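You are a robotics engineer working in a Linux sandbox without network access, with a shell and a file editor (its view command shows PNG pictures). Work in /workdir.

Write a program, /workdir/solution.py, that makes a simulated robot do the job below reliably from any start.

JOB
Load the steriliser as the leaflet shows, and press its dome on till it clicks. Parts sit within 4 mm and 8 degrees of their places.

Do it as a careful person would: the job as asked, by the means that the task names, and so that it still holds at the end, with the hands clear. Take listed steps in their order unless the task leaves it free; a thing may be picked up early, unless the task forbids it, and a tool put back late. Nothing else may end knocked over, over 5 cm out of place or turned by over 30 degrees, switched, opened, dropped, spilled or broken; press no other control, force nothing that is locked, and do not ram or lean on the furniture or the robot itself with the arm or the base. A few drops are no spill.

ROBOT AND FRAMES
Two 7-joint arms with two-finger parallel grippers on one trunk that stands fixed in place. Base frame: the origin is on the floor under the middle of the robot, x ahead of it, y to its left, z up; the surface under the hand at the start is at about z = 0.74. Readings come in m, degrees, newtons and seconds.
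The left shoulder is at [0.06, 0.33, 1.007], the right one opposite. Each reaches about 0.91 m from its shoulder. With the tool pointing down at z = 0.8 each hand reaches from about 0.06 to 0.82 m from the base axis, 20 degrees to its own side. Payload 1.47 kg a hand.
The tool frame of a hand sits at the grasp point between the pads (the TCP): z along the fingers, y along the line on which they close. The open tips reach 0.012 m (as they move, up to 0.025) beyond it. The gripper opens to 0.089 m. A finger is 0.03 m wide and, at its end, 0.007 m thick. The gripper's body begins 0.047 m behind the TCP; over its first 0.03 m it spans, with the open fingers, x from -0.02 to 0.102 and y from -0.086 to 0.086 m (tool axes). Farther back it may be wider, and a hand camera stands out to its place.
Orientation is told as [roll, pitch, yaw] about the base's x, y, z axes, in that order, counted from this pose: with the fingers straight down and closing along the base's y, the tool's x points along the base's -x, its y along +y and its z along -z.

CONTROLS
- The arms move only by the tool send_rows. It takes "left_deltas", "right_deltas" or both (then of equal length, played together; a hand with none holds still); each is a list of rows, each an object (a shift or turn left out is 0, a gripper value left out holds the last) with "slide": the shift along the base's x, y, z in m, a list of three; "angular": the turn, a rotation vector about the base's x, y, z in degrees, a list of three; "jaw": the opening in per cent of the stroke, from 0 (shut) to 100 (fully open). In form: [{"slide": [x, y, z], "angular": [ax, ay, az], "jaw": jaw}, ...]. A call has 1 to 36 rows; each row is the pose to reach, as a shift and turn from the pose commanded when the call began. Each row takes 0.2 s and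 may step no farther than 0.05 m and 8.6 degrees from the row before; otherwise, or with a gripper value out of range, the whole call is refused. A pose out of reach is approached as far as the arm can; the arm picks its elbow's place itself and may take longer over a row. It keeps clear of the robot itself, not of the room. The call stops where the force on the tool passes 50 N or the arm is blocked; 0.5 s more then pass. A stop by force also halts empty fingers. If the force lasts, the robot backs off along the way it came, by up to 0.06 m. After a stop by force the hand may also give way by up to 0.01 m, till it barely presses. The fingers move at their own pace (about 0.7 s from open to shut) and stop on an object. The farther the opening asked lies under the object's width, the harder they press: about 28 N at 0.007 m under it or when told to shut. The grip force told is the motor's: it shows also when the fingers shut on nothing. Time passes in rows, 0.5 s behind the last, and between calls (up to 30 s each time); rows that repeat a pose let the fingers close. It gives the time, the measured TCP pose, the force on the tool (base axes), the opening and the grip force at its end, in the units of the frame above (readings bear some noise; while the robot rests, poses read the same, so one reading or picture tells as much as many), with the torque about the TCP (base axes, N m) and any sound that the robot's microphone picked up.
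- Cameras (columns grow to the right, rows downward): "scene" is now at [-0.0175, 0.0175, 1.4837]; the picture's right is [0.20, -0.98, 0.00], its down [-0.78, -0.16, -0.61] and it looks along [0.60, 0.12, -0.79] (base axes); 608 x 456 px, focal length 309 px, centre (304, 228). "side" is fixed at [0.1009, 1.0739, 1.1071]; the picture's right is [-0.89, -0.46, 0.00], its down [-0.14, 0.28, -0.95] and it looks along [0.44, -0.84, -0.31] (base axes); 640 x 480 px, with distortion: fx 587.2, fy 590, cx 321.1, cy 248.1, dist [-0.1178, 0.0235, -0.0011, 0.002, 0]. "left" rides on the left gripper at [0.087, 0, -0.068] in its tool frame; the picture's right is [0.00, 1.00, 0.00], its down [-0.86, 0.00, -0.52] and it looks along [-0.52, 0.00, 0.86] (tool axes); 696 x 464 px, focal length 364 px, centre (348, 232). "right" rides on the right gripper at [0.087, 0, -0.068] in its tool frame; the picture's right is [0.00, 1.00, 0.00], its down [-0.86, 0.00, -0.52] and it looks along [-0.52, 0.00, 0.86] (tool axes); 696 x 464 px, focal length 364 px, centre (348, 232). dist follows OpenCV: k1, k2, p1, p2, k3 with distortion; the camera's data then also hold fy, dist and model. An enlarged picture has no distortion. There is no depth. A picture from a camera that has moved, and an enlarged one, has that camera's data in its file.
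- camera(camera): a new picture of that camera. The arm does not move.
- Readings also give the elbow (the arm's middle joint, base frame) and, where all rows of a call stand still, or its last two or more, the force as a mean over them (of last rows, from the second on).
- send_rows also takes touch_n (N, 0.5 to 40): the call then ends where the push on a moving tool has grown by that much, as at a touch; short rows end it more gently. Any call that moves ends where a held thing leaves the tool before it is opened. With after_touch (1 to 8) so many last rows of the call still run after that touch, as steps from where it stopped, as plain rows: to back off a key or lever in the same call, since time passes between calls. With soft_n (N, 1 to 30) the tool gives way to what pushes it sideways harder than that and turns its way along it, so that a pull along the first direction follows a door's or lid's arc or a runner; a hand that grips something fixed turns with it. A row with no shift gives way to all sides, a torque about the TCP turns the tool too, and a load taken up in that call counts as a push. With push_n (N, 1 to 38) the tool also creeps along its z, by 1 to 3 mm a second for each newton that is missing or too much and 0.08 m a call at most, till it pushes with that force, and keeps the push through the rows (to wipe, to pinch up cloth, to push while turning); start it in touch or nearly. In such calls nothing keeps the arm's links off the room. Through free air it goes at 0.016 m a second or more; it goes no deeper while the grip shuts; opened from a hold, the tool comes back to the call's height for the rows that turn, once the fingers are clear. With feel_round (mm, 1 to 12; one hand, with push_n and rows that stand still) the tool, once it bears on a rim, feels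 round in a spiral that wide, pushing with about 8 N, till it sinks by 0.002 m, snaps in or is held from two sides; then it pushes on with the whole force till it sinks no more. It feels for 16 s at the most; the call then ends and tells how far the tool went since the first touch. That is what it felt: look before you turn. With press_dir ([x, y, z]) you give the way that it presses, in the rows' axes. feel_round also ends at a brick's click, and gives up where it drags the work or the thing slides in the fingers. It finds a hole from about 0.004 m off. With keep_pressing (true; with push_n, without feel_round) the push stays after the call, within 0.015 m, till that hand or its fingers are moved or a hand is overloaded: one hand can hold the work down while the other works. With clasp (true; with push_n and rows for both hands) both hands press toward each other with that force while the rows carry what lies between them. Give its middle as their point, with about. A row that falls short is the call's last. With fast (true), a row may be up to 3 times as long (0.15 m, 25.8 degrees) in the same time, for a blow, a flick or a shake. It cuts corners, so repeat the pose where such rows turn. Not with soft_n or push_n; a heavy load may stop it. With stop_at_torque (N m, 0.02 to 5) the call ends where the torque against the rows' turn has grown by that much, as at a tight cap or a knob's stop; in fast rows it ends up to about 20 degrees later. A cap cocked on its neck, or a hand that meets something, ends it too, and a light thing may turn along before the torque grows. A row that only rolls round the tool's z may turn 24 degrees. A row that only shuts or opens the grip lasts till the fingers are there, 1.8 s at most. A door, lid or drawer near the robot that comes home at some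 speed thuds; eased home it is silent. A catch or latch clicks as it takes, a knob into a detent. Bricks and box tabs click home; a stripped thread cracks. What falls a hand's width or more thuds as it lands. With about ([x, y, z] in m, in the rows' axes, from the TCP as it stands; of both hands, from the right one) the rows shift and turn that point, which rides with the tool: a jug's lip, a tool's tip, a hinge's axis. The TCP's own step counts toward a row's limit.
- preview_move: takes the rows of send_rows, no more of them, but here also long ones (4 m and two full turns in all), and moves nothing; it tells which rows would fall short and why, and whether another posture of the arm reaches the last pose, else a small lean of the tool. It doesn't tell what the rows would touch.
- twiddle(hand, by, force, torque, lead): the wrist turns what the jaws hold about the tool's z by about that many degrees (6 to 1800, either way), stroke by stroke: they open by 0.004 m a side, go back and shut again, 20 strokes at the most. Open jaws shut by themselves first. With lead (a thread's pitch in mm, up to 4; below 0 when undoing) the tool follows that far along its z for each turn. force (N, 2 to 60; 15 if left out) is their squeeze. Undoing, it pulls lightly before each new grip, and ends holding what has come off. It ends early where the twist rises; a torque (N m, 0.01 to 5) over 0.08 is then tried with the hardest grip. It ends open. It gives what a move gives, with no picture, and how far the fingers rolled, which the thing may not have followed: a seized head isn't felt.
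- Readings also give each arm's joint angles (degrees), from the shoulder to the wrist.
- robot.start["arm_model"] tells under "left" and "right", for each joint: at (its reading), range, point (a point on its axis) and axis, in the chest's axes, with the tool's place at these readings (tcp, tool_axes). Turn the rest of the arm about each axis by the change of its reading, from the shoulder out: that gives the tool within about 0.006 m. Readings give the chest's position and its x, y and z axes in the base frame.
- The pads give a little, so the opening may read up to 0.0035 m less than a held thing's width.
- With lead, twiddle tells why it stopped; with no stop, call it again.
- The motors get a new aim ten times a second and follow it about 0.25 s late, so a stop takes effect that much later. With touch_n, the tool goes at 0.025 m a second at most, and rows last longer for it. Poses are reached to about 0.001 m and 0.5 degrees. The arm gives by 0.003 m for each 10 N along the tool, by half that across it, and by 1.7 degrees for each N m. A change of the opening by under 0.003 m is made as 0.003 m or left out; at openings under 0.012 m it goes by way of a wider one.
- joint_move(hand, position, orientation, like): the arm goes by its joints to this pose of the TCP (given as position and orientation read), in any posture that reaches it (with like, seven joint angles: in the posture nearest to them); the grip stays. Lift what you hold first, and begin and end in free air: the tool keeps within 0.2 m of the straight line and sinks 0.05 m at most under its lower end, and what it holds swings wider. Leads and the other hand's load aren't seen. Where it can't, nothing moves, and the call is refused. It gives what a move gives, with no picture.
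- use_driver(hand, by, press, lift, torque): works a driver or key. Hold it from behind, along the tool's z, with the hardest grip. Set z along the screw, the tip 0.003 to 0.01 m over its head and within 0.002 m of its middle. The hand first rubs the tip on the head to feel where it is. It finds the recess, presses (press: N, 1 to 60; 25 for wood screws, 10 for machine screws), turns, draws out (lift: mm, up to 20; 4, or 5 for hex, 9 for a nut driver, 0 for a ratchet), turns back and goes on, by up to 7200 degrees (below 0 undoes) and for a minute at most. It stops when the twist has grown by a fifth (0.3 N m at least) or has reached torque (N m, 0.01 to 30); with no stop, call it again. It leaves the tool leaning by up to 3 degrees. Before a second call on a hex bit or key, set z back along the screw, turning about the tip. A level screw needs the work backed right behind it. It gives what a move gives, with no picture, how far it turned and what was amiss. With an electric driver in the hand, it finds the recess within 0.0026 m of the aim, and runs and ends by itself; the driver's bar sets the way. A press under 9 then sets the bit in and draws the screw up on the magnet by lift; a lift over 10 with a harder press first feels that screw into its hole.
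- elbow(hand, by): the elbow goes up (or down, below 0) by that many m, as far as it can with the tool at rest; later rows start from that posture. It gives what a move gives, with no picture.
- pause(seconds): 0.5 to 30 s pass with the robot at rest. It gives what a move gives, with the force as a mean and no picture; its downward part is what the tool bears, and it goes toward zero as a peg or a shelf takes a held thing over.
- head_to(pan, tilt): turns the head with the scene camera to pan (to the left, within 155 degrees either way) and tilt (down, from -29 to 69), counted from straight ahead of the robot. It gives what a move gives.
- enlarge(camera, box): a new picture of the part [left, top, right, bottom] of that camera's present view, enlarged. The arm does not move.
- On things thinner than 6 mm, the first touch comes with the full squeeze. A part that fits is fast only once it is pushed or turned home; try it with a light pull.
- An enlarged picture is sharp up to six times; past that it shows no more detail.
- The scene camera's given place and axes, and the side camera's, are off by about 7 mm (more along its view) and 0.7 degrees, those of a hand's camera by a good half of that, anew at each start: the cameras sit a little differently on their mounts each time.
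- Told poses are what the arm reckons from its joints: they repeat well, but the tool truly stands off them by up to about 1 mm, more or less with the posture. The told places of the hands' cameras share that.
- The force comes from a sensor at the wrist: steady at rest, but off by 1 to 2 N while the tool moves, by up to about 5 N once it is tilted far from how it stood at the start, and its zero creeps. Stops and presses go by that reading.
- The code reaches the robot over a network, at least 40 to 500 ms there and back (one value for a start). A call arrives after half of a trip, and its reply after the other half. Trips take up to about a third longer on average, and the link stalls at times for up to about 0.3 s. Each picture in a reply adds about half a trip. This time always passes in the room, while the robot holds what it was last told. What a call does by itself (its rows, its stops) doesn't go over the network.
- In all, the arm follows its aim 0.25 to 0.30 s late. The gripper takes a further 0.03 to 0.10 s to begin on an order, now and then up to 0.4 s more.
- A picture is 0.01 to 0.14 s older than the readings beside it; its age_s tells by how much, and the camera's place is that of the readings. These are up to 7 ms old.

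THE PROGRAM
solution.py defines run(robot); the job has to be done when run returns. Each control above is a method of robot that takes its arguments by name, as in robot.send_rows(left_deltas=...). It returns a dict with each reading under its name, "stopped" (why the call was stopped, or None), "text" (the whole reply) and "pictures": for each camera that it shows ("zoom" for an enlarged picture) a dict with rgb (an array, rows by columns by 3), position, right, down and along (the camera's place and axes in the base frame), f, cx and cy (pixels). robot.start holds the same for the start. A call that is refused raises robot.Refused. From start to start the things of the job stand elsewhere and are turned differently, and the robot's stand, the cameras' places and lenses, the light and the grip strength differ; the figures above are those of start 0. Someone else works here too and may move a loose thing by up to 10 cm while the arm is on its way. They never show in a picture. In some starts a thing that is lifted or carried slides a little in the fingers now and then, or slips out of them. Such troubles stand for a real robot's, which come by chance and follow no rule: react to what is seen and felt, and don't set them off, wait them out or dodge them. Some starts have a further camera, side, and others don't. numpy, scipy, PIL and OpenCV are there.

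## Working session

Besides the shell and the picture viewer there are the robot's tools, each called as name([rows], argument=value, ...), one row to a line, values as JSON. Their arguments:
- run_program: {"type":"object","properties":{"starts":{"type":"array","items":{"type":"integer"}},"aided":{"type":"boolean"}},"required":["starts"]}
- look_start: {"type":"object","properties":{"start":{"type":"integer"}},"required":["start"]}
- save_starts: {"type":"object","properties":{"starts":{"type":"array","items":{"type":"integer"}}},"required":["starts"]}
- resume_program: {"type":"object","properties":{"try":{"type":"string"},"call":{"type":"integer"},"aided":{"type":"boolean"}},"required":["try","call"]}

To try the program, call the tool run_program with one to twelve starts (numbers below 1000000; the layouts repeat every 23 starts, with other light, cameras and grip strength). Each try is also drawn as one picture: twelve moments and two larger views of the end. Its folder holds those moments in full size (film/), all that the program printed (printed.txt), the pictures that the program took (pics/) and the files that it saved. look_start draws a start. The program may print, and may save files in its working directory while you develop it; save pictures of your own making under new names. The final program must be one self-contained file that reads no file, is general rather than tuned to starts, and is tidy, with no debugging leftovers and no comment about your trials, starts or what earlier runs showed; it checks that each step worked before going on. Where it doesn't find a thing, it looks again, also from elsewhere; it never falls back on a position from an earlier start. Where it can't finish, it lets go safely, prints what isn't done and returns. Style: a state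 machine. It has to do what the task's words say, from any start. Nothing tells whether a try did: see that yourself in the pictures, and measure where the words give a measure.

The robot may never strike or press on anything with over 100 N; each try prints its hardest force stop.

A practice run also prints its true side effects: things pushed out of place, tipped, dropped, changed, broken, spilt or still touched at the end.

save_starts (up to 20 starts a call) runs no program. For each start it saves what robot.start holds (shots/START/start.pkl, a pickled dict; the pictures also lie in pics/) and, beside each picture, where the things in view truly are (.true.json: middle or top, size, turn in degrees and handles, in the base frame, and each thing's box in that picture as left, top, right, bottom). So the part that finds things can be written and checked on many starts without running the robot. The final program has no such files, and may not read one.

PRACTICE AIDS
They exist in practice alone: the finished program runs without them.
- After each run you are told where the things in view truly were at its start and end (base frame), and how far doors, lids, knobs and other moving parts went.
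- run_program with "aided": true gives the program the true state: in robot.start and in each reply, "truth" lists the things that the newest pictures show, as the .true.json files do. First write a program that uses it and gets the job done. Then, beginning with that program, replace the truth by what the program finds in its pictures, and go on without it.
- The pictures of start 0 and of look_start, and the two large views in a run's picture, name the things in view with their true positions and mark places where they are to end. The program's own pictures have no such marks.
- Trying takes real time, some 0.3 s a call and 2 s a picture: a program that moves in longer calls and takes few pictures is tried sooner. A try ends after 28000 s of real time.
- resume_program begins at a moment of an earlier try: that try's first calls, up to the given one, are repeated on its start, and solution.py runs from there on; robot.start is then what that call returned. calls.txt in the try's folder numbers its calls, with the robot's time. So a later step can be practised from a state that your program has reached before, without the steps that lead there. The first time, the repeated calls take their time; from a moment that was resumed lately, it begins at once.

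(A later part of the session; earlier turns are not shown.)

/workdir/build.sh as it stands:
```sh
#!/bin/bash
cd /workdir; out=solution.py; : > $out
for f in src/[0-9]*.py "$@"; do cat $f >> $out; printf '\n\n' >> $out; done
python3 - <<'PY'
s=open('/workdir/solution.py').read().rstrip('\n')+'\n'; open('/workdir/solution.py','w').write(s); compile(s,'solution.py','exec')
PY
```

```bash
cd /workdir && cat src/10_geometry.py src/20_shapes.py
```

```text
"""Load a bottle steriliser as its leaflet shows and press the dome home.

The hand cameras find every thing by fitting its shape to coloured edges. A planner picks the hand,
the grasp and the tool poses that are in reach and clear of the other things; a part that cannot go
to its place in one move is first set down on the table, nearer or more upright. Each part is
measured again in the fingers before it is put in, and checked in its place afterwards.
"""
from dataclasses import dataclass, field, replace
from enum import Enum, auto
from functools import cache, cached_property
from itertools import product

import cv2
import numpy as np
from scipy.spatial.transform import Rotation, Slerp

MM = 0.001
DEGREE = np.pi / 180
TABLE = 0.74
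UP = np.array([0.0, 0.0, 1.0])


# ---------------------------------------------------------------- geometry

def unit(v):
    return v / np.maximum(np.linalg.norm(v, axis=-1, keepdims=True), 1e-12)


def dot(a, b):
    return np.sum(a * b, axis=-1)


def turn(vector):
    return Rotation.from_rotvec(vector).as_matrix()


def heading(angle):
    return np.stack([np.cos(angle), np.sin(angle), np.zeros_like(angle, dtype=float)], axis=-1)


def bearing(v):
    return np.arctan2(v[..., 1], v[..., 0])


def wrap(angle):
    return (angle + np.pi) % (2 * np.pi) - np.pi


def angle_between(a, b):
    return np.degrees(np.arccos(np.clip(dot(unit(a), unit(b)), -1, 1)))


def swing(a, b):
    """The shortest rotation vector that takes direction a to direction b."""
    normal = np.cross(a, b)
    size = np.linalg.norm(normal)
    return normal / size * np.arctan2(size, a @ b) if size > 1e-9 else np.array([np.pi * (a @ b < 0), 0, 0])


def grid(xs, ys, zs):
    return np.stack(np.meshgrid(xs, ys, zs), axis=-1).reshape(-1, 3)


def directions(tilts, count):
    """Axes at these angles (degrees) from the vertical, spread round it."""
    axes = []
    for tilt in np.radians(tilts):
        around = np.linspace(0, 2 * np.pi, count if np.sin(tilt) > 0.01 else 1, endpoint=False)
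        axes.append(np.sin(tilt) * heading(around) + np.cos(tilt) * UP)
    return np.concatenate(axes)


@dataclass(frozen=True, eq=False)
class Pose:
    """A place and its axes, or an array of them."""
    p: np.ndarray
    R: np.ndarray

    @staticmethod
    def along(p, axis):
        """With z along the axis and y level."""
        R = Rotation.from_euler("ZY", [bearing(axis), angle_between(axis, UP) * DEGREE]).as_matrix()
        return Pose(np.asarray(p, float), R)

    @staticmethod
    def flat(x, y, z, yaw=0.0):
        return Pose(np.array([x, y, z], float), turn(yaw * UP))

    @property
    def axis(self):
        return self.R[..., 2]

    @property
    def tilt(self):
        return angle_between(self.axis, UP)

    def __getitem__(self, which):
        return Pose(self.p[which], self.R[which])

    def __mul__(self, other):
        return Pose(self.p + (self.R @ other.p[..., None])[..., 0], self.R @ other.R)

    def inverse(self):
        R = np.swapaxes(self.R, -1, -2)
        return Pose(-(R @ self.p[..., None])[..., 0], R)

    def apply(self, points):
        return points @ np.swapaxes(self.R, -1, -2) + (self.p if self.p.ndim == 1 else self.p[..., None, :])

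    def local(self, points):
        return (points - self.p) @ self.R

    def moved(self, shift):
        return Pose(self.p + shift, self.R)

    def turned(self, vector, centre):
        R = turn(vector)
        return Pose(centre + R @ (self.p - centre), R @ self.R)

    def angle_to(self, other):
        return np.degrees(Rotation.from_matrix(other.R @ np.swapaxes(self.R, -1, -2)).magnitude())


def attitude(azimuth, roll, lean):
    """Tool axes with the camera on the side of the azimuth and the fingers leaning that way from straight down."""
    angles = np.stack(np.broadcast_arrays(azimuth, roll, -lean), axis=-1)
    return Rotation.from_euler("ZXY", angles).as_matrix() @ np.diag([1.0, -1.0, -1.0])


def attitude_angles(R):
    """Azimuth, roll and lean of tool axes."""
    return bearing(R[..., 1]) + np.pi / 2, -np.arcsin(np.clip(R[..., 2, 1], -1, 1)), np.arctan2(R[..., 2, 0], -R[..., 2, 2])
# ---------------------------------------------------------------- shapes of the things

# A collar's lining shows purple through its open end, and is too dark to tell through the hole in its top.
PURPLE, PINK, AMBER, GREEN, WHITE, CLEAR, LINING, NOTHING = range(8)


class Lathe:
    """A body of revolution about its z axis, from runs of (colour, radius, height, radius, height, ...) in mm.

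    A glassy one is known by its clear outline and the rim of its mouth as well as by its colours.
    """
    CELL = 0.5 * MM
    BORDER = 0.05

    def __init__(self, *runs, glassy=False):
        corners, colours = [], []
        for colour, *values in runs:
            for corner in zip(values[::2], values[1::2]):
                corners.append(corner)
                colours.append(colour)
        self.outline = np.array(corners, float) * MM
        self.colours, self.glassy = np.array(colours[1:]), glassy
        self.radius, self.height = self.outline.max(axis=0)
        self.size = np.hypot(self.radius, self.height / 2)
        self.middle = self.height / 2 * UP

    @cached_property
    def skin(self):
        return self.surface(1.8 * MM)

    @cached_property
    def field(self):
        r, z = np.meshgrid(np.arange(0, self.radius + self.BORDER, self.CELL),
                           np.arange(-self.BORDER, self.height + self.BORDER, self.CELL), indexing="ij")
        distance, inside = np.full(r.shape, np.inf), np.zeros(r.shape, bool)
        for (r0, z0), (r1, z1) in zip(self.outline[:-1], self.outline[1:]):
            t = np.clip(((r - r0) * (r1 - r0) + (z - z0) * (z1 - z0)) / ((r1 - r0) ** 2 + (z1 - z0) ** 2), 0, 1)
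            distance = np.minimum(distance, np.hypot(r - r0 - t * (r1 - r0), z - z0 - t * (z1 - z0)))
            if z0 != z1:
                inside ^= ((z0 > z) != (z1 > z)) & (r < r0 + (z - z0) * (r1 - r0) / (z1 - z0))
        return np.where(inside, -distance, distance).astype(np.float32)

    def distance(self, points):
        """Signed distance from the surface; no more than BORDER is told."""
        r = np.rint(np.hypot(points[..., 0], points[..., 1]) / self.CELL).astype(int)
        z = np.rint((points[..., 2] + self.BORDER) / self.CELL).astype(int)
        return self.field[np.minimum(r, self.field.shape[0] - 1), np.clip(z, 0, self.field.shape[1] - 1)]

    def cast(self, eye, rays):
        """The colour that each ray from the eye meets first, and how far along the ray."""
        (r0, z0), (r1, z1) = self.outline[:-1].T, self.outline[1:].T
        rise = np.where(z1 == z0, 1e-6, z1 - z0)
        slope = (r1 - r0) / rise
        radius, growth = r0 + slope * (eye[2] - z0), slope * rays[:, 2:]
        a = dot(rays[:, :2], rays[:, :2])[:, None] - growth ** 2
        b = (rays[:, :2] @ eye[:2])[:, None] - radius * growth
        c = eye[:2] @ eye[:2] - radius ** 2
        with np.errstate(invalid="ignore", divide="ignore"):
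            root = np.sqrt(b * b - a * c)
            t = np.stack([(-b - root) / a, (-b + root) / a])
            share = (eye[2] + t * rays[:, 2:] - z0) / rise
            t = np.where((share >= 0) & (share <= 1) & (t > 0), t, np.inf).min(axis=0)
        nearest = t.min(axis=1)
        colours = np.where(self.colours == LINING, PURPLE if eye[2] < 0 else CLEAR, self.colours)
        return np.where(np.isfinite(nearest), colours[t.argmin(axis=1)], NOTHING), nearest

    def edges(self, eye):
        """Points on the borders of the coloured areas seen from the eye, their outward normals and colours."""
        points, tangents = [], []
        for r, z in self.outline[self.outline[:, 0] > 0]:
            around = np.linspace(0, 2 * np.pi, int(np.clip(r / MM * 3, 16, 90)), endpoint=False)
            points.append(r * heading(around) + z * UP)
            tangents.append(heading(around + np.pi / 2))
        for (r0, z0), (r1, z1) in zip(self.outline[:-1], self.outline[1:]):
            if abs(z1 - z0) < 3 * MM:
                continue
            cosine = (r0 + (r1 - r0) / (z1 - z0) * (eye[2] - z0)) / max(np.hypot(*eye[:2]), 1e-9)
            if abs(cosine) < 1:
                for side in heading(bearing(eye) + np.arccos(cosine) * np.array([-1, 1])):
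                    low, high = r0 * side + z0 * UP, r1 * side + z1 * UP
                    line = np.linspace(low, high, int(abs(z1 - z0) / (2.5 * MM)) + 2)[1:-1]
                    points.append(line)
                    tangents.append(np.broadcast_to(high - low, line.shape))
        points = np.concatenate(points)
        normals = unit(np.cross(points - eye, np.concatenate(tangents)))
        ahead, behind = (self.cast(eye, points + side * 0.1 * MM * normals - eye)[0] for side in (1, -1))
        colours = np.minimum(ahead, behind)
        keep = (ahead != behind) & (colours <= WHITE)
        clear = self.glassy & (((ahead == NOTHING) != (behind == NOTHING)) | (points[:, 2] == 0))
        normals[ahead < behind] *= -1
        return (np.concatenate([points[keep], points[clear]]), np.concatenate([normals[keep], normals[clear]]),
                np.concatenate([colours[keep], np.full(clear.sum(), CLEAR)]))

    def hides(self, eye, points):
        """Which of the points lie behind the body, seen from the eye."""
        return self.cast(eye, points - eye)[1] < 0.995

    def surface(self, spacing):
        """Points spread over the surface."""
        rings = []
        for a, b in zip(self.outline[:-1], self.outline[1:]):
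            for r, z in np.linspace(a, b, int(np.linalg.norm(b - a) / spacing) + 1, endpoint=False):
                around = np.linspace(0, 2 * np.pi, int(2 * np.pi * r / spacing) + 4, endpoint=False)
                rings.append(r * heading(around) + z * UP)
        return np.concatenate(rings)

    def resting(self, spot, axis):
        """The pose with that axis in which the body touches the table, its middle over the spot."""
        return Pose.along(spot - self.middle[2] * axis * [1, 1, 0] - self.lowest(axis) * UP, axis)

    def lowest(self, axis):
        """Height of the lowest point over the body's origin when its axis points that way."""
        level = np.hypot(axis[..., 0], axis[..., 1])[..., None]
        return np.min(self.outline[:, 1] * axis[..., 2:] - self.outline[:, 0] * level, axis=-1)


class Block:
    """A box between two corners, in mm."""

    def __init__(self, low, high):
        self.low, self.high = np.array(low, float) * MM, np.array(high, float) * MM
        self.middle, self.half = (self.low + self.high) / 2, (self.high - self.low) / 2
        self.size = np.linalg.norm(self.half)

    @cached_property
    def skin(self):
        return self.surface(2.5 * MM)

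    def distance(self, points):
        beyond = np.abs(points - self.middle) - self.half
        return np.linalg.norm(np.maximum(beyond, 0), axis=-1) + np.minimum(beyond.max(axis=-1), 0)

    def surface(self, spacing):
        ticks = [np.linspace(a, b, int(np.ceil((b - a) / spacing)) + 1) for a, b in zip(self.low, self.high)]
        points = grid(*ticks)
        return points[self.distance(points) > -1e-6]

    def hides(self, eye, points):
        """Which of the points lie behind the box, seen from the eye."""
        with np.errstate(divide="ignore", invalid="ignore"):
            ends = (np.stack([self.low, self.high])[:, None] - eye) / (points - eye)
        enter, leave = ends.min(axis=0).max(axis=-1), ends.max(axis=0).min(axis=-1)
        return (enter < leave) & (enter < 1) & (leave > 0)


COLLAR = Lathe((PURPLE, 17.5, 0, 21, 0, 21, 18, 19.8, 19.5, 12.3, 19.5), (LINING, 12.3, 16.5, 17.5, 16.5, 17.5, 0))
TEAT = Lathe((AMBER, 0, 0, 17.5, 0, 17.5, 2, 12.7, 2.2, 12.7, 15.5, 5.2, 26, 5.2, 30, 5.7, 34, 3.8, 37.2, 0, 38))
SOOTHER = Lathe((AMBER, 0, 0, 4, 0, 6.7, 8, 5, 18, 5, 24), (PINK, 12, 24, 20, 27, 20, 29, 18, 30.3, 9.3, 31),
                (WHITE, 9.3, 42, 7, 45, 0, 45))
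BOTTLE = Lathe((CLEAR, 0, 0, 16.5, 0, 16.5, 12, 24.5, 22, 24.5, 27), (PURPLE, 24.5, 41.5), (CLEAR, 24.5, 92.5),
               (PURPLE, 24.5, 107), (CLEAR, 23.5, 110, 20, 112, 0, 112), glassy=True)
DOME = Lathe((CLEAR, 0, 125, 80, 122, 96, 112, 101, 100, 109.5, 0), (GREEN, 111.5, 0, 111.5, 11),
             (CLEAR, 110, 11.5, 103, 100, 98, 114, 81, 124.5, 14, 128), (GREEN, 14, 141, 18, 143, 18, 155, 15, 158, 0, 158))
RACK = Lathe((GREEN, 0, 0, 103, 0, 103, 4, 9, 4, 9, 63, 12, 66, 12, 76, 10, 78, 0, 78))
BASE = Lathe((CLEAR, 0, 0, 104, 0, 116, 26, 117, 42), (WHITE, 115, 42, 112.5, 30, 107, 30, 104, 19, 97, 19, 90, 3, 0, 3))
CONE_PEG = Lathe((GREEN, 0, 0, 13.2, 0, 13.2, 17, 6, 34, 0, 34))
STEP_PEG = Lathe((GREEN, 0, 0, 11.2, 0, 11.2, 21.5, 8.3, 24.5, 8.3, 31, 4, 37.5, 0, 37.5))
TUBE = Lathe((GREEN, 8, 0, 12, 0, 12, 34.5, 10, 34.5, 8, 31.5, 8, 0))
BOARD_PEG = Lathe((WHITE, 0, 0, 13.2, 0, 13.2, 40, 0, 40))

STATIONS = [CONE_PEG, STEP_PEG, CONE_PEG, STEP_PEG, CONE_PEG, TUBE, STEP_PEG, TUBE]
STATION_SPOTS = 70 * MM * heading(np.radians(45) * np.arange(8))
RACK_HOLES = np.concatenate([r * MM * heading(np.radians(22.5 + 45 * np.arange(8))) for r in (30, 42, 92)]) + 4 * MM * UP
RACK_LEDGE, DOME_LEDGE = 18 * MM, 30.5 * MM
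CARD_SLOPE = np.radians(53.5)
CARD = Pose(np.zeros(3), turn([0, np.pi / 2 - CARD_SLOPE, 0]))


@dataclass(frozen=True)
class Grip:
    """A round stretch of a part that the pads can take, in mm."""
    radius: float
    low: float
    high: float
    soft: bool = False

    @property
    def width(self):
        return 2 * self.radius * MM

    @property
    def middle(self):
        return (self.low + self.high) / 2 * MM * UP

    @property
    def squeezed(self):
        """The opening to ask for."""
        return self.width - (4.5 if self.soft else 8) * MM


@dataclass(frozen=True, eq=False)
class Kind:
    """A sort of thing.

    grips: where it may be taken; spare grips serve only to shift it on the table.
    rests: tilts (degrees) at which it may be let go on the table, each with the tilt it settles at.
    pivot: the height (mm) about which it looks much the same upside down.
    least_share: the share of its marks that pictures must bear out for it to count as seen.
    """
    name: str
    count: int
    shape: object
    fittings: tuple = ()
    grips: tuple = ()
    spare_grips: tuple = ()
    rests: tuple = ((0, 0),)
    pivot: float = None
    least_share: float = 0.45


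def fittings_at(shapes, spots):
    return tuple((shape, Pose.flat(*spot)) for shape, spot in zip(shapes, spots))


collar_kind = Kind("collar", 3, COLLAR, grips=(Grip(21, 0, 18),),
                   rests=((0, 0), (20, 0), (36, 0), (90, 90), (102, 90)), pivot=9.75)
teat_kind = Kind("teat", 3, TEAT, grips=(Grip(12.7, 2.5, 15.5, soft=True),), rests=((0, 0), (22, 0), (38, 0), (108, 108)))
soother_kind = Kind("soother", 2, SOOTHER, grips=(Grip(9.3, 31, 42), Grip(20, 26, 30)),
                    rests=((59, 59), (72, 59), (129, 129), (115, 129)), pivot=28)
bottle_kind = Kind("bottle", 3, BOTTLE, grips=(Grip(24.5, 72, 107),), spare_grips=(Grip(24.5, 27, 62), Grip(16.5, 0, 12)),
                   rests=((0, 0), (90, 90)), pivot=67, least_share=0.35)
dome_kind = Kind("dome", 1, DOME, grips=(Grip(18, 143, 155),), least_share=0.3)
rack_kind = Kind("rack", 1, RACK, fittings_at(STATIONS, STATION_SPOTS), (Grip(12, 66, 76),), least_share=0.25)
base_kind = Kind("base", 1, BASE, least_share=0.35)
board_kind = Kind("board", 1, Block((-32, -195, 0), (32, 195, 9.5)),
                  fittings_at([BOARD_PEG] * 5, [(0, y * MM, 0) for y in (-166, -83, 0, 83, 166)]))
leaflet_kind = Kind("leaflet", 1, Block((0, -210, 0), (190, 210, 5)), ((Block((0, -210, 0), (5, 210, 330)), CARD),))

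# The leaflet's steps in their order; for the small parts, the pegs they go on and their height (mm) over the rack's foot.
STEPS = [rack_kind, collar_kind, teat_kind, soother_kind, bottle_kind, dome_kind]
PLACES = {collar_kind: (STEP_PEG, 4), teat_kind: (STEP_PEG, 23.5), soother_kind: (TUBE, 10.5), bottle_kind: (CONE_PEG, 4)}


@dataclass(eq=False)
class Thing:
    kind: Kind
    pose: Pose
    squash: np.ndarray = field(default_factory=lambda: np.eye(3))

    @property
    def middle(self):
        return self.pose.apply(self.kind.shape.middle)

    def lookalikes(self):
        """A copy of this thing, and one turned end for end if it could be mistaken for that."""
        poses = [self.pose]
        if self.kind.pivot:
            poses.append(self.pose.turned(np.pi * Pose.along(UP, self.pose.axis).R[:, 1], self.pose.apply(self.kind.pivot * MM * UP)))
        return [Thing(self.kind, pose) for pose in poses]

    def bodies(self):
        return [(self.kind.shape, self.pose)] + [(shape, self.pose * pose) for shape, pose in self.kind.fittings]

    def hides(self, eye, points):
        """Which of the points lie behind this thing, seen from the eye."""
        behind, rays = np.zeros(len(points), bool), unit(points - eye)
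        for shape, pose in self.bodies():
            near = np.linalg.norm(np.cross(pose.apply(shape.middle) - eye, rays), axis=1) < shape.size
            if near.any():
                behind[near] |= shape.hides(pose.local(eye), pose.local(points[near]))
        return behind
```

```bash
cd /workdir && ./build.sh tmp/dev.py && cat tools/line.py && cat tmp/e.py tmp/d.py tools/plan.py
```

```text
"""one condensed line of events per try: tools/line.py RUNNO [starts]"""
import sys,glob,re
run=sys.argv[1]
for d in sorted(glob.glob(f'/workdir/runs/{int(run):03d}_start*'),key=lambda d:int(d.split('start')[1])):
    s=d.split('start')[1]
    if sys.argv[2:] and s not in sys.argv[2:]: continue
    out=[]
    for l in open(d+'/printed.txt'):
        l=l.strip()
        if m:=re.match(r'MOVE #(\d+) t\d+ (\w)\w+ (\w+) at .*?\] T(\d+) -> .*?\] T(\d+)( RELAY)? merit (\S+)',l):
            n,a,k,t0,t1,rel,mer=m.groups(); k={'rack':'R','dome':'D'}.get(k,k[0])
            out.append(k+(t0 if int(t0)>3 else '')+('>'+t1 if rel else '')+("'" if a=='r' else '')+(f'({float(mer):.0f})' if float(mer)<-19 else ''))
            last=n
        elif m:=re.match(r'(\w+) interrupted: (.*)',l): out.append(f'!{m[1]}@{seen}:'+m[2].replace('the ','')[:32]+'!')
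        elif m:=re.match(r'LOST (\w+)',l): out.append('L'+m[1][:3])
        elif l.startswith('FOUND') and 'MISSING []' not in l: out.append('M'+''.join(x[:3] for x in re.findall(r"'(\w+)'",l.split('MISSING')[1])))
        elif l.startswith('SET_ASIDE'): out.append('ASIDE')
        elif l.startswith('PRESS'): out.append('P')
        elif l.startswith(('END','WATCH','Done','Not done')) or 'Error' in l: out.append('| '+l.replace('Done: the steriliser is loaded and its dome has clicked.','DONE').replace(' not in place','')[:70])
        if 'heard' in l: out.append('~'+l.split('heard:')[1].split()[0].strip(','))
        if 'leant' in l and 'interrupted' not in l: out.append('~LEANT')
        if m:=re.search(r'#(\d+)',l): seen=m[1]
    print(s+':',' '.join(out))
exec(open('tools/plan.py').read())
K={k.name:k for k in KINDS}
def cases():
    f=open('tmp/tumble.pkl','rb')
    while True:
        try: s,kn,ts,table=pickle.load(f)
        except EOFError: return
        sc=job.scene; sc.things=[Thing(K[n],Pose(p,R)) for n,p,R in ts]; sc.table=table; sc.lost=[]
        yield s,sc,[t for t in sc.all_of(K[kn]) if not sc.is_seated(t)][0]
if __name__=='__main__' and len(sys.argv)>1:
  for s,sc,t in cases():
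    pts=t.pose.apply(t.kind.shape.skin[::5]); near=sorted((min(b.distance(p.local(pts)).min() for b,p in o.bodies()),o.kind.name,i) for i,o in enumerate(sc.things) if o is not t)[:3]
    res=[]
    for d,n,i in near:
        P=Planner(job.arms,t,[o for o in sc.things if o is not sc.things[i]]); res.append(f"{n} {d*1000:.0f}{'*' if P.holds and P.relay(sc.free_spots(t,P.without)[:2],sc.empty_seats(t.kind)[0],-np.inf) else ''}")
    print(s,t.kind.name,'picks',len(job.planner(t).holds),res)
exec(open('tools/plan.py').read())
rng=np.random.default_rng(0); out=open('tmp/tumble.pkl','wb')
for i in range(120):
    s=i%20; kind=[collar_kind,teat_kind,soother_kind,bottle_kind,teat_kind,collar_kind][i//20]
    sc=layout(s); ps=sc.all_of(kind); t=ps[rng.integers(len(ps))]; seat_all(sc,kind,[t]); base=sc.all_of(base_kind)[0].middle
    tilt={collar_kind:[90,180],teat_kind:[108],soother_kind:[59,129],bottle_kind:[90]}[kind]; home=t.middle
    for _ in range(200):
        spot=home+(base-home)*rng.uniform(0,.7)*rng.integers(2)+rng.normal(size=3)*.04; spot[2]=TABLE
        T=np.radians(rng.choice(tilt)); t.pose=kind.shape.resting(spot,np.sin(T)*heading(rng.uniform(0,6.28))+np.cos(T)*UP)
        pts=t.pose.apply(kind.shape.skin)
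        if cv2.pointPolygonTest(sc.table,(float(spot[0]),float(spot[1])),True)>-.03 and Terrain(sc.besides(t)).gap(pts,1)>-.001: break
    rec=(s,kind.name,[(x.kind.name,x.pose.p,x.pose.R) for x in sc.things],sc.table)
    c=chain(4); bad=any('FAIL' in x for x in c) or not sc.is_seated(t)
    if bad: pickle.dump(rec,out); out.flush()
    print(i,'BAD' if bad else 'ok',len(c),kind.name,spot.round(2),round(np.degrees(T)),c if bad else '',flush=True)
"""offline planning helpers"""
import sys; sys.path.insert(0,"/workdir/tools")
exec(open('/workdir/tools/off.py').read())
import tools_truth,resource
class Fake:
    start={f'{h}_{k}':v for h in('left','right') for k,v in {'orientation':[0,0,0],'position':[.4,0,1],'joint angles':[0]*7,'grip_width':.0887,'gripper_force':0,'wrist_force':[0,0,0],'wrist_torque':[0,0,0]}.items()}|{'text':''}
    Refused=Exception
KN={'bottle collar':collar_kind,'latex teat':teat_kind,'steriliser base':base_kind,'peg rack':rack_kind,'steriliser dome':dome_kind,'soother':soother_kind,'upturned bottle':bottle_kind,'draining board':board_kind,'leaflet':leaflet_kind}
job=Job(Fake())
def layout(s):
    sc=job.scene; sc.things=[]; sc.lost=[]
    for x in tools_truth.load(s):
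        k=KN.get(x['name']); c=np.array(x['centre']); y=np.radians(x['yaw'])
        if k is board_kind: sc.things.append(Thing(k,Pose.flat(c[0],c[1],TABLE,y+np.pi/2)))
        elif k is leaflet_kind: sc.things.append(Thing(k,Pose.flat(0,0,TABLE,y+np.pi/2))); t=sc.things[-1]; t.pose=t.pose.moved((c-t.middle)*[1,1,0])
        elif k is rack_kind: sc.things.append(Thing(k,Pose.flat(c[0],c[1],TABLE,y)))
        elif k:
            tl=np.radians(x['tilt']); sc.things.append(at(k,c,np.sin(tl)*heading(y-np.pi/2)+np.cos(tl)*UP))
    sc.note_table(); job.step=None; job.move=None; return sc
def seat_all(sc,upto,but=(),yaw=None):
    for k in STEPS[:STEPS.index(upto)+1]:
        for t,seat in zip([t for t in sc.all_of(k) if t not in but],sc.seats(k)):
            t.pose=Pose.flat(*seat.p,np.radians(yaw) if yaw is not None else bearing(t.pose.R[:,0])-.35) if k is rack_kind else seat
def describe(m):
    return f"{m.arm.side[0]} {m.part.kind.name} T{m.part.pose.tilt:.0f}->T{m.goal.tilt:.0f}{' R'+str(m.goal.p[:2].round(2)) if m.rest else ''} m{m.merit:.0f} r{m.grip.radius}/{m.grip.low}"
def chain(n=5,verbose=True):
    out=[]; kind=job.scene.undone()[0]
    for _ in range(n):
        job.step=None; t0=time.time()
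        if not job.scene.undone() or job.scene.undone()[0] is not kind: break
        if job.plan() is not State.APPROACH: out.append(f'FAIL({time.time()-t0:.0f}s)'); break
        m=job.move; out.append(describe(m)+f' ({time.time()-t0:.0f}s)'); m.part.pose=m.rest or m.goal
    return out
```

run_program(starts=[1,2,4,6,10,15,16,17,18,19], aided=true)

```text
start 1: the program ran to its end; ended at 930 s after 487 calls; force stops 0; side effects: none; picture: runs/018_start1/film.png
truly, at the start (base frame, m): steriliser base middle [0.639, 0.047, 0.761], turned -81.0 degrees; peg rack middle [0.649, 0.346, 0.779], turned 1.0 degrees; upturned bottle middle [0.545, 0.497, 0.796], turned -8.0 degrees; bottle collar middle [0.437, -0.076, 0.75], turned -161.0 degrees; latex teat middle [0.496, -0.425, 0.759], turned -51.0 degrees; upturned bottle middle [0.334, 0.292, 0.796], turned 74.0 degrees; bottle collar middle [0.362, -0.093, 0.75], turned -132.0 degrees; latex teat middle [0.503, -0.489, 0.759], turned 149.0 degrees; upturned bottle middle [0.398, 0.01, 0.796], turned -55.0 degrees; bottle collar middle [0.47, -0.279, 0.75], turned 39.0 degrees; latex teat middle [0.494, -0.157, 0.759], turned 99.0 degrees; soother middle [0.465, 0.237, 0.759], turned -40.0 degrees; soother middle [0.468, 0.357, 0.759], turned -98.0 degrees; steriliser dome middle [0.68, -0.255, 0.819], turned -104.0 degrees; draining board middle [0.425, 0.25, 0.76], turned -90.0 degrees
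truly, at the end (base frame, m): steriliser base middle [0.64, 0.047, 0.761], turned -81.0 degrees; peg rack middle [0.641, 0.047, 0.797], turned -35.0 degrees; upturned bottle middle [0.682, 0.104, 0.818], turned -38.0 degrees; bottle collar middle [0.629, 0.115, 0.772], turned -13.0 degrees; latex teat middle [0.601, -0.01, 0.801], turned -49.0 degrees; upturned bottle middle [0.699, 0.008, 0.818], turned 20.0 degrees; bottle collar middle [0.71, 0.061, 0.772], turned -33.0 degrees; latex teat middle [0.629, 0.117, 0.801], turned -159.0 degrees; upturned bottle middle [0.584, 0.087, 0.818], turned -47.0 degrees; bottle collar middle [0.601, -0.011, 0.772], turned -57.0 degrees; latex teat middle [0.711, 0.059, 0.801], turned 142.0 degrees; soother middle [0.653, -0.021, 0.788], turned 163.0 degrees; soother middle [0.572, 0.036, 0.788], turned 8.0 degrees; steriliser dome middle [0.64, 0.047, 0.849], turned -71.0 degrees; draining board middle [0.425, 0.25, 0.76], turned -90.0 degrees

start 2: the program ran to its end; ended at 158 s after 64 calls; force stops 0; side effects: none; picture: runs/018_start2/film.png
truly, at the start (base frame, m): steriliser base middle [0.737, 0.081, 0.761], turned -112.0 degrees; peg rack middle [0.768, 0.408, 0.779], turned -145.0 degrees; upturned bottle middle [0.493, 0.546, 0.796], turned 89.0 degrees; bottle collar middle [0.531, -0.007, 0.75], turned -154.0 degrees; latex teat middle [0.507, -0.392, 0.759], turned 122.0 degrees; upturned bottle middle [0.552, 0.439, 0.806], turned 79.0 degrees; bottle collar middle [0.535, -0.123, 0.75], turned -125.0 degrees; latex teat middle [0.462, -0.174, 0.759], turned 82.0 degrees; upturned bottle middle [0.474, 0.339, 0.796], turned 4.0 degrees; bottle collar middle [0.496, -0.283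, 0.75], turned 81.0 degrees; latex teat middle [0.466, -0.093, 0.759], turned 143.0 degrees; soother middle [0.572, 0.333, 0.759], turned -79.0 degrees; soother middle [0.486, -0.018, 0.754], turned 176.0 degrees; steriliser dome middle [0.724, -0.259, 0.819], turned -160.0 degrees; draining board middle [0.525, 0.3, 0.76], turned -90.0 degrees
truly, at the end (base frame, m): steriliser base middle [0.737, 0.081, 0.761], turned -112.0 degrees; peg rack middle [0.688, 0.387, 0.779], turned -159.0 degrees; upturned bottle middle [0.493, 0.546, 0.796], turned 89.0 degrees; bottle collar middle [0.531, -0.007, 0.75], turned -154.0 degrees; latex teat middle [0.507, -0.392, 0.759], turned 122.0 degrees; upturned bottle middle [0.552, 0.439, 0.806], turned 79.0 degrees; bottle collar middle [0.535, -0.123, 0.75], turned -125.0 degrees; latex teat middle [0.462, -0.174, 0.759], turned 82.0 degrees; upturned bottle middle [0.474, 0.339, 0.796], turned 4.0 degrees; bottle collar middle [0.496, -0.283, 0.75], turned 81.0 degrees; latex teat middle [0.466, -0.093, 0.759], turned 143.0 degrees; soother middle [0.572, 0.333, 0.759], turned -79.0 degrees; soother middle [0.486, -0.018, 0.754], turned 176.0 degrees; steriliser dome middle [0.724, -0.259, 0.819], turned -160.0 degrees; draining board middle [0.525, 0.3, 0.76], turned -90.0 degrees

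start 4: the program ran to its end; ended at 737 s after 412 calls; force stops 0; side effects: none; picture: runs/018_start4/film.png
truly, at the start (base frame, m): steriliser base middle [0.76, 0.191, 0.761], turned 87.0 degrees; peg rack middle [0.807, 0.545, 0.779], turned 176.0 degrees; upturned bottle middle [0.515, 0.351, 0.796], turned 87.0 degrees; bottle collar middle [0.552, 0.136, 0.75], turned -9.0 degrees; latex teat middle [0.603, -0.265, 0.759], turned 113.0 degrees; upturned bottle middle [0.652, 0.64, 0.796], turned 172.0 degrees; bottle collar middle [0.538, -0.055, 0.75], turned -72.0 degrees; latex teat middle [0.65, -0.168, 0.759], turned 99.0 degrees; upturned bottle middle [0.675, 0.386, 0.764], turned -84.0 degrees; bottle collar middle [0.669, -0.002, 0.75], turned -166.0 degrees; latex teat middle [0.637, -0.07, 0.759], turned 101.0 degrees; soother middle [0.552, 0.494, 0.772], turned -81.0 degrees; soother middle [0.62, 0.481, 0.759], turned -92.0 degrees; steriliser dome middle [0.871, -0.079, 0.819], turned -82.0 degrees; draining board middle [0.575, 0.4, 0.76], turned -90.0 degrees
truly, at the end (base frame, m): steriliser base middle [0.761, 0.191, 0.761], turned 87.0 degrees; peg rack middle [0.762, 0.191, 0.797], turned 154.0 degrees; upturned bottle middle [0.732, 0.128, 0.818], turned 82.0 degrees; bottle collar middle [0.696, 0.169, 0.772], turned -17.0 degrees; latex teat middle [0.696, 0.169, 0.801], turned 120.0 degrees; upturned bottle middle [0.825, 0.16, 0.818], turned 142.0 degrees; bottle collar middle [0.784, 0.126, 0.772], turned -48.0 degrees; latex teat middle [0.784, 0.126, 0.801], turned 106.0 degrees; upturned bottle middle [0.7, 0.223, 0.818], turned 142.0 degrees; bottle collar middle [0.793, 0.253, 0.772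], turned 160.0 degrees; latex teat middle [0.793, 0.253, 0.801], turned 129.0 degrees; soother middle [0.828, 0.213, 0.788], turned -84.0 degrees; soother middle [0.74, 0.257, 0.788], turned 130.0 degrees; steriliser dome middle [0.761, 0.191, 0.849], turned -78.0 degrees; draining board middle [0.575, 0.4, 0.76], turned -90.0 degrees

start 6: the program ran to its end; ended at 753 s after 455 calls; force stops 0; side effects: none; picture: runs/018_start6/film.png
truly, at the start (base frame, m): steriliser base middle [0.65, 0.15, 0.761], turned -90.0 degrees; peg rack middle [0.669, 0.384, 0.779], turned -179.0 degrees; upturned bottle middle [0.607, 0.539, 0.796], turned 136.0 degrees; bottle collar middle [0.5, -0.118, 0.75], turned 66.0 degrees; latex teat middle [0.421, -0.012, 0.759], turned 42.0 degrees; upturned bottle middle [0.604, 0.49, 0.765], turned 96.0 degrees; bottle collar middle [0.474, 0.074, 0.75], turned 59.0 degrees; latex teat middle [0.543, -0.201, 0.759], turned 63.0 degrees; upturned bottle middle [0.409, 0.291, 0.796], turned -5.0 degrees; bottle collar middle [0.5, -0.044, 0.75], turned 111.0 degrees; latex teat middle [0.436, -0.231, 0.759], turned 12.0 degrees; soother middle [0.4, 0.191, 0.763], turned -97.0 degrees; soother middle [0.492, 0.234, 0.772], turned 63.0 degrees; steriliser dome middle [0.733, -0.177, 0.819], turned -85.0 degrees; draining board middle [0.475, 0.35, 0.76], turned -90.0 degrees
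truly, at the end (base frame, m): steriliser base middle [0.65, 0.15, 0.761], turned -90.0 degrees; peg rack middle [0.652, 0.15, 0.797], turned 167.0 degrees; upturned bottle middle [0.721, 0.134, 0.818], turned 109.0 degrees; bottle collar middle [0.668, 0.218, 0.772], turned 143.0 degrees; latex teat middle [0.689, 0.09, 0.801], turned 148.0 degrees; upturned bottle middle [0.584, 0.166, 0.818], turned -20.0 degrees; bottle collar middle [0.689, 0.09, 0.772], turned 77.0 degrees; latex teat middle [0.593, 0.113, 0.801], turned 83.0 degrees; upturned bottle middle [0.636, 0.082, 0.818], turned -34.0 degrees; bottle collar middle [0.594, 0.113, 0.772], turned 133.0 degrees; latex teat middle [0.669, 0.218, 0.801], turned 121.0 degrees; soother middle [0.711, 0.187, 0.788], turned -96.0 degrees; soother middle [0.615, 0.21, 0.788], turned 63.0 degrees; steriliser dome middle [0.65, 0.15, 0.849], turned -33.0 degrees; draining board middle [0.475, 0.35, 0.76], turned -90.0 degrees

start 10: the program ran to its end; ended at 704 s after 383 calls; force stops 0; side effects: none; picture: runs/018_start10/film.png
truly, at the start (base frame, m): steriliser base middle [0.627, 0.095, 0.761], turned 179.0 degrees; peg rack middle [0.663, 0.395, 0.779], turned -93.0 degrees; upturned bottle middle [0.426, 0.327, 0.806], turned 150.0 degrees; bottle collar middle [0.457, -0.028, 0.75], turned 166.0 degrees; latex teat middle [0.453, -0.302, 0.759], turned 72.0 degrees; upturned bottle middle [0.48, 0.518, 0.796], turned -180.0 degrees; bottle collar middle [0.409, -0.24, 0.75], turned 174.0 degrees; latex teat middle [0.505, -0.456, 0.759], turned 142.0 degrees; upturned bottle middle [0.371, 0.166, 0.796], turned 91.0 degrees; bottle collar middle [0.42, -0.383, 0.75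], turned -11.0 degrees; latex teat middle [0.476, -0.184, 0.759], turned -7.0 degrees; soother middle [0.352, 0.074, 0.763], turned -95.0 degrees; soother middle [0.424, 0.044, 0.763], turned 69.0 degrees; steriliser dome middle [0.654, -0.208, 0.819], turned 160.0 degrees; draining board middle [0.425, 0.25, 0.76], turned -90.0 degrees
truly, at the end (base frame, m): steriliser base middle [0.627, 0.095, 0.761], turned 179.0 degrees; peg rack middle [0.629, 0.095, 0.797], turned -120.0 degrees; upturned bottle middle [0.69, 0.059, 0.818], turned 132.0 degrees; bottle collar middle [0.697, 0.113, 0.772], turned -173.0 degrees; latex teat middle [0.647, 0.028, 0.801], turned 162.0 degrees; upturned bottle middle [0.595, 0.034, 0.818], turned 125.0 degrees; bottle collar middle [0.647, 0.027, 0.772], turned -165.0 degrees; latex teat middle [0.568, 0.131, 0.801], turned -59.0 degrees; upturned bottle middle [0.665, 0.155, 0.818], turned 109.0 degrees; bottle collar middle [0.569, 0.13, 0.772], turned -83.0 degrees; latex teat middle [0.697, 0.113, 0.801], turned 31.0 degrees; soother middle [0.611, 0.163, 0.788], turned -79.0 degrees; soother middle [0.561, 0.078, 0.788], turned 62.0 degrees; steriliser dome middle [0.627, 0.095, 0.849], turned -176.0 degrees; draining board middle [0.425, 0.25, 0.76], turned -90.0 degrees

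start 15: the program ran to its end; ended at 674 s after 417 calls; force stops 0; side effects: none; picture: runs/018_start15/film.png
truly, at the start (base frame, m): steriliser base middle [0.669, 0.213, 0.761], turned -88.0 degrees; peg rack middle [0.693, 0.486, 0.779], turned -90.0 degrees; upturned bottle middle [0.51, 0.655, 0.796], turned 3.0 degrees; bottle collar middle [0.452, -0.005, 0.75], turned 113.0 degrees; latex teat middle [0.534, 0.009, 0.759], turned 89.0 degrees; upturned bottle middle [0.383, 0.561, 0.796], turned -27.0 degrees; bottle collar middle [0.431, -0.078, 0.75], turned -27.0 degrees; latex teat middle [0.518, -0.266, 0.759], turned 49.0 degrees; upturned bottle middle [0.564, 0.352, 0.765], turned 87.0 degrees; bottle collar middle [0.54, -0.17, 0.75], turned -88.0 degrees; latex teat middle [0.467, -0.185, 0.759], turned 94.0 degrees; soother middle [0.457, 0.265, 0.764], turned -174.0 degrees; soother middle [0.404, 0.216, 0.763], turned -93.0 degrees; steriliser dome middle [0.712, -0.097, 0.819], turned -11.0 degrees; draining board middle [0.475, 0.4, 0.76], turned -90.0 degrees
truly, at the end (base frame, m): steriliser base middle [0.669, 0.213, 0.761], turned -88.0 degrees; peg rack middle [0.669, 0.214, 0.797], turned -108.0 degrees; upturned bottle middle [0.648, 0.146, 0.818], turned -57.0 degrees; bottle collar middle [0.602, 0.235, 0.772], turned 134.0 degrees; latex teat middle [0.731, 0.246, 0.801], turned 158.0 degrees; upturned bottle middle [0.736, 0.193, 0.818], turned -70.0 degrees; bottle collar middle [0.701, 0.152, 0.772], turned -45.0 degrees; latex teat middle [0.603, 0.235, 0.801], turned 74.0 degrees; upturned bottle middle [0.691, 0.28, 0.818], turned 80.0 degrees; bottle collar middle [0.73, 0.245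, 0.772], turned -25.0 degrees; latex teat middle [0.701, 0.152, 0.801], turned 125.0 degrees; soother middle [0.606, 0.181, 0.788], turned 137.0 degrees; soother middle [0.637, 0.277, 0.788], turned -82.0 degrees; steriliser dome middle [0.669, 0.213, 0.849], turned 23.0 degrees; draining board middle [0.475, 0.4, 0.76], turned -90.0 degrees

start 16: the program ran to its end; ended at 770 s after 458 calls; force stops 0; side effects: none; picture: runs/018_start16/film.png
truly, at the start (base frame, m): steriliser base middle [0.749, 0.09, 0.761], turned -175.0 degrees; peg rack middle [0.763, 0.411, 0.779], turned -67.0 degrees; upturned bottle middle [0.547, 0.555, 0.796], turned -10.0 degrees; bottle collar middle [0.561, -0.014, 0.75], turned -155.0 degrees; latex teat middle [0.559, -0.25, 0.759], turned 31.0 degrees; upturned bottle middle [0.644, 0.321, 0.764], turned -90.0 degrees; bottle collar middle [0.541, -0.149, 0.75], turned 107.0 degrees; latex teat middle [0.574, -0.356, 0.759], turned -120.0 degrees; upturned bottle middle [0.463, 0.533, 0.796], turned -169.0 degrees; bottle collar middle [0.471, -0.194, 0.75], turned -166.0 degrees; latex teat middle [0.461, -0.431, 0.759], turned 151.0 degrees; soother middle [0.466, 0.131, 0.763], turned 11.0 degrees; soother middle [0.451, 0.245, 0.763], turned 44.0 degrees; steriliser dome middle [0.764, -0.185, 0.819], turned -82.0 degrees; draining board middle [0.525, 0.3, 0.76], turned -90.0 degrees
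truly, at the end (base frame, m): steriliser base middle [0.75, 0.09, 0.761], turned -175.0 degrees; peg rack middle [0.75, 0.089, 0.797], turned -98.0 degrees; upturned bottle middle [0.82, 0.078, 0.818], turned -10.0 degrees; bottle collar middle [0.681, 0.098, 0.772], turned -128.0 degrees; latex teat middle [0.807, 0.131, 0.801], turned 80.0 degrees; upturned bottle middle [0.74, 0.019, 0.818], turned -1.0 degrees; bottle collar middle [0.806, 0.13, 0.772], turned -141.0 degrees; latex teat middle [0.791, 0.032, 0.801], turned -167.0 degrees; upturned bottle middle [0.761, 0.158, 0.818], turned -164.0 degrees; bottle collar middle [0.791, 0.033, 0.772], turned -118.0 degrees; latex teat middle [0.681, 0.099, 0.801], turned -99.0 degrees; soother middle [0.695, 0.047, 0.788], turned 12.0 degrees; soother middle [0.708, 0.145, 0.788], turned 41.0 degrees; steriliser dome middle [0.75, 0.09, 0.849], turned -74.0 degrees; draining board middle [0.525, 0.3, 0.76], turned -90.0 degrees

start 17: the program ran to its end; ended at 646 s after 391 calls; force stops 0; side effects: none; picture: runs/018_start17/film.png
truly, at the start (base frame, m): steriliser base middle [0.717, 0.032, 0.761], turned -79.0 degrees; peg rack middle [0.762, 0.337, 0.779], turned 86.0 degrees; upturned bottle middle [0.567, 0.54, 0.796], turned -8.0 degrees; bottle collar middle [0.512, -0.016, 0.75], turned -74.0 degrees; latex teat middle [0.476, -0.25, 0.759], turned -62.0 degrees; upturned bottle middle [0.638, 0.519, 0.796], turned 92.0 degrees; bottle collar middle [0.497, -0.122, 0.75], turned 9.0 degrees; latex teat middle [0.579, -0.165, 0.759], turned -4.0 degrees; upturned bottle middle [0.462, 0.355, 0.796], turned -131.0 degrees; bottle collar middle [0.572, -0.364,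 0.75], turned 28.0 degrees; latex teat middle [0.555, -0.462, 0.759], turned -60.0 degrees; soother middle [0.472, 0.169, 0.754], turned 80.0 degrees; soother middle [0.485, 0.093, 0.763], turned 122.0 degrees; steriliser dome middle [0.759, -0.271, 0.819], turned -169.0 degrees; draining board middle [0.525, 0.25, 0.76], turned -90.0 degrees
truly, at the end (base frame, m): steriliser base middle [0.717, 0.032, 0.761], turned -79.0 degrees; peg rack middle [0.718, 0.03, 0.797], turned 61.0 degrees; upturned bottle middle [0.685, -0.031, 0.818], turned -45.0 degrees; bottle collar middle [0.698, 0.098, 0.772], turned -68.0 degrees; latex teat middle [0.699, 0.098, 0.801], turned -3.0 degrees; upturned bottle middle [0.753, 0.091, 0.818], turned 73.0 degrees; bottle collar middle [0.779, -0.002, 0.772], turned -24.0 degrees; latex teat middle [0.779, -0.004, 0.801], turned 1.0 degrees; upturned bottle middle [0.658, 0.064, 0.818], turned -151.0 degrees; bottle collar middle [0.65, 0.012, 0.772], turned 19.0 degrees; latex teat middle [0.651, 0.011, 0.801], turned 120.0 degrees; soother middle [0.785, 0.05, 0.788], turned -36.0 degrees; soother middle [0.738, -0.037, 0.788], turned 135.0 degrees; steriliser dome middle [0.717, 0.032, 0.849], turned -145.0 degrees

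start 18: the program ran to its end; ended at 247 s after 135 calls; force stops 0; side effects: none; picture: runs/018_start18/film.png
truly, at the start (base frame, m): steriliser base middle [0.589, 0.002, 0.761], turned -90.0 degrees; peg rack middle [0.653, 0.311, 0.779], turned -27.0 degrees; upturned bottle middle [0.348, 0.109, 0.796], turned -125.0 degrees; bottle collar middle [0.351, -0.359, 0.75], turned 126.0 degrees; latex teat middle [0.413, -0.235, 0.759], turned 129.0 degrees; upturned bottle middle [0.402, 0.251, 0.806], turned 118.0 degrees; bottle collar middle [0.492, -0.333, 0.75], turned -178.0 degrees; latex teat middle [0.433, -0.099, 0.759], turned 81.0 degrees; upturned bottle middle [0.449, 0.431, 0.796], turned -69.0 degrees; bottle collar middle [0.57, -0.463, 0.75], turned 12.0 degrees; latex teat middle [0.395, -0.45, 0.759], turned -4.0 degrees; soother middle [0.425, 0.114, 0.776], turned -90.0 degrees; soother middle [0.352, -0.053, 0.763], turned -90.0 degrees; steriliser dome middle [0.671, -0.276, 0.819], turned -104.0 degrees; draining board middle [0.425, 0.2, 0.76], turned -90.0 degrees
truly, at the end (base frame, m): steriliser base middle [0.589, 0.002, 0.761], turned -90.0 degrees; peg rack middle [0.59, 0.002, 0.797], turned -59.0 degrees; upturned bottle middle [0.348, 0.109, 0.796], turned -125.0 degrees; bottle collar middle [0.608, 0.07, 0.772], turned 119.0 degrees; latex teat middle [0.413, -0.235, 0.759], turned 129.0 degrees; upturned bottle middle [0.402, 0.251, 0.806], turned 118.0 degrees; bottle collar middle [0.658, -0.015, 0.772], turned -122.0 degrees; latex teat middle [0.433, -0.099, 0.759], turned 81.0 degrees; upturned bottle middle [0.449, 0.431, 0.796], turned -69.0 degrees; bottle collar middle [0.57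, -0.463, 0.75], turned 12.0 degrees; latex teat middle [0.395, -0.45, 0.759], turned -4.0 degrees; soother middle [0.425, 0.114, 0.776], turned -90.0 degrees; soother middle [0.352, -0.053, 0.763], turned -90.0 degrees; steriliser dome middle [0.671, -0.276, 0.819], turned -104.0 degrees

start 19: the program ran to its end; ended at 1081 s after 686 calls; force stops 0; side effects: none; picture: runs/018_start19/film.png
truly, at the start (base frame, m): steriliser base middle [0.607, 0.04, 0.761], turned -93.0 degrees; peg rack middle [0.595, 0.292, 0.779], turned 93.0 degrees; upturned bottle middle [0.522, 0.471, 0.796], turned -39.0 degrees; bottle collar middle [0.376, -0.026, 0.75], turned 82.0 degrees; latex teat middle [0.456, -0.251, 0.759], turned 126.0 degrees; upturned bottle middle [0.359, 0.172, 0.796], turned -94.0 degrees; bottle collar middle [0.432, -0.095, 0.75], turned -130.0 degrees; latex teat middle [0.382, -0.229, 0.759], turned -45.0 degrees; upturned bottle middle [0.425, 0.246, 0.806], turned -40.0 degrees; bottle collar middle [0.627, -0.389, 0.75], turned 122.0 degrees; latex teat middle [0.392, -0.165, 0.759], turned 57.0 degrees; soother middle [0.356, 0.4, 0.763], turned -158.0 degrees; soother middle [0.396, 0.044, 0.763], turned 47.0 degrees; steriliser dome middle [0.611, -0.212, 0.819], turned -90.0 degrees; draining board middle [0.425, 0.25, 0.76], turned -90.0 degrees
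truly, at the end (base frame, m): steriliser base middle [0.607, 0.04, 0.761], turned -93.0 degrees; peg rack middle [0.609, 0.04, 0.797], turned 70.0 degrees; upturned bottle middle [0.522, 0.471, 0.796], turned -39.0 degrees; bottle collar middle [0.672, 0.07, 0.772], turned 112.0 degrees; latex teat middle [0.456, -0.251, 0.759], turned 126.0 degrees; upturned bottle middle [0.359, 0.172, 0.796], turned -94.0 degrees; bottle collar middle [0.585, -0.026, 0.772], turned -89.0 degrees; latex teat middle [0.542, 0.329, 0.759], turned -85.0 degrees; upturned bottle middle [0.425, 0.246, 0.806], turned -40.0 degrees; bottle collar middle [0.579, 0.103, 0.772], turned 107.0 degrees; latex teat middle [0.648, 0.183, 0.751], turned -162.0 degrees; soother middle [0.356, 0.4, 0.763], turned -158.0 degrees; soother middle [0.396, 0.044, 0.763], turned 47.0 degrees; steriliser dome middle [0.611, -0.212, 0.819], turned -90.0 degrees; draining board middle [0.425, 0.25, 0.76], turned -90.0 degrees
```

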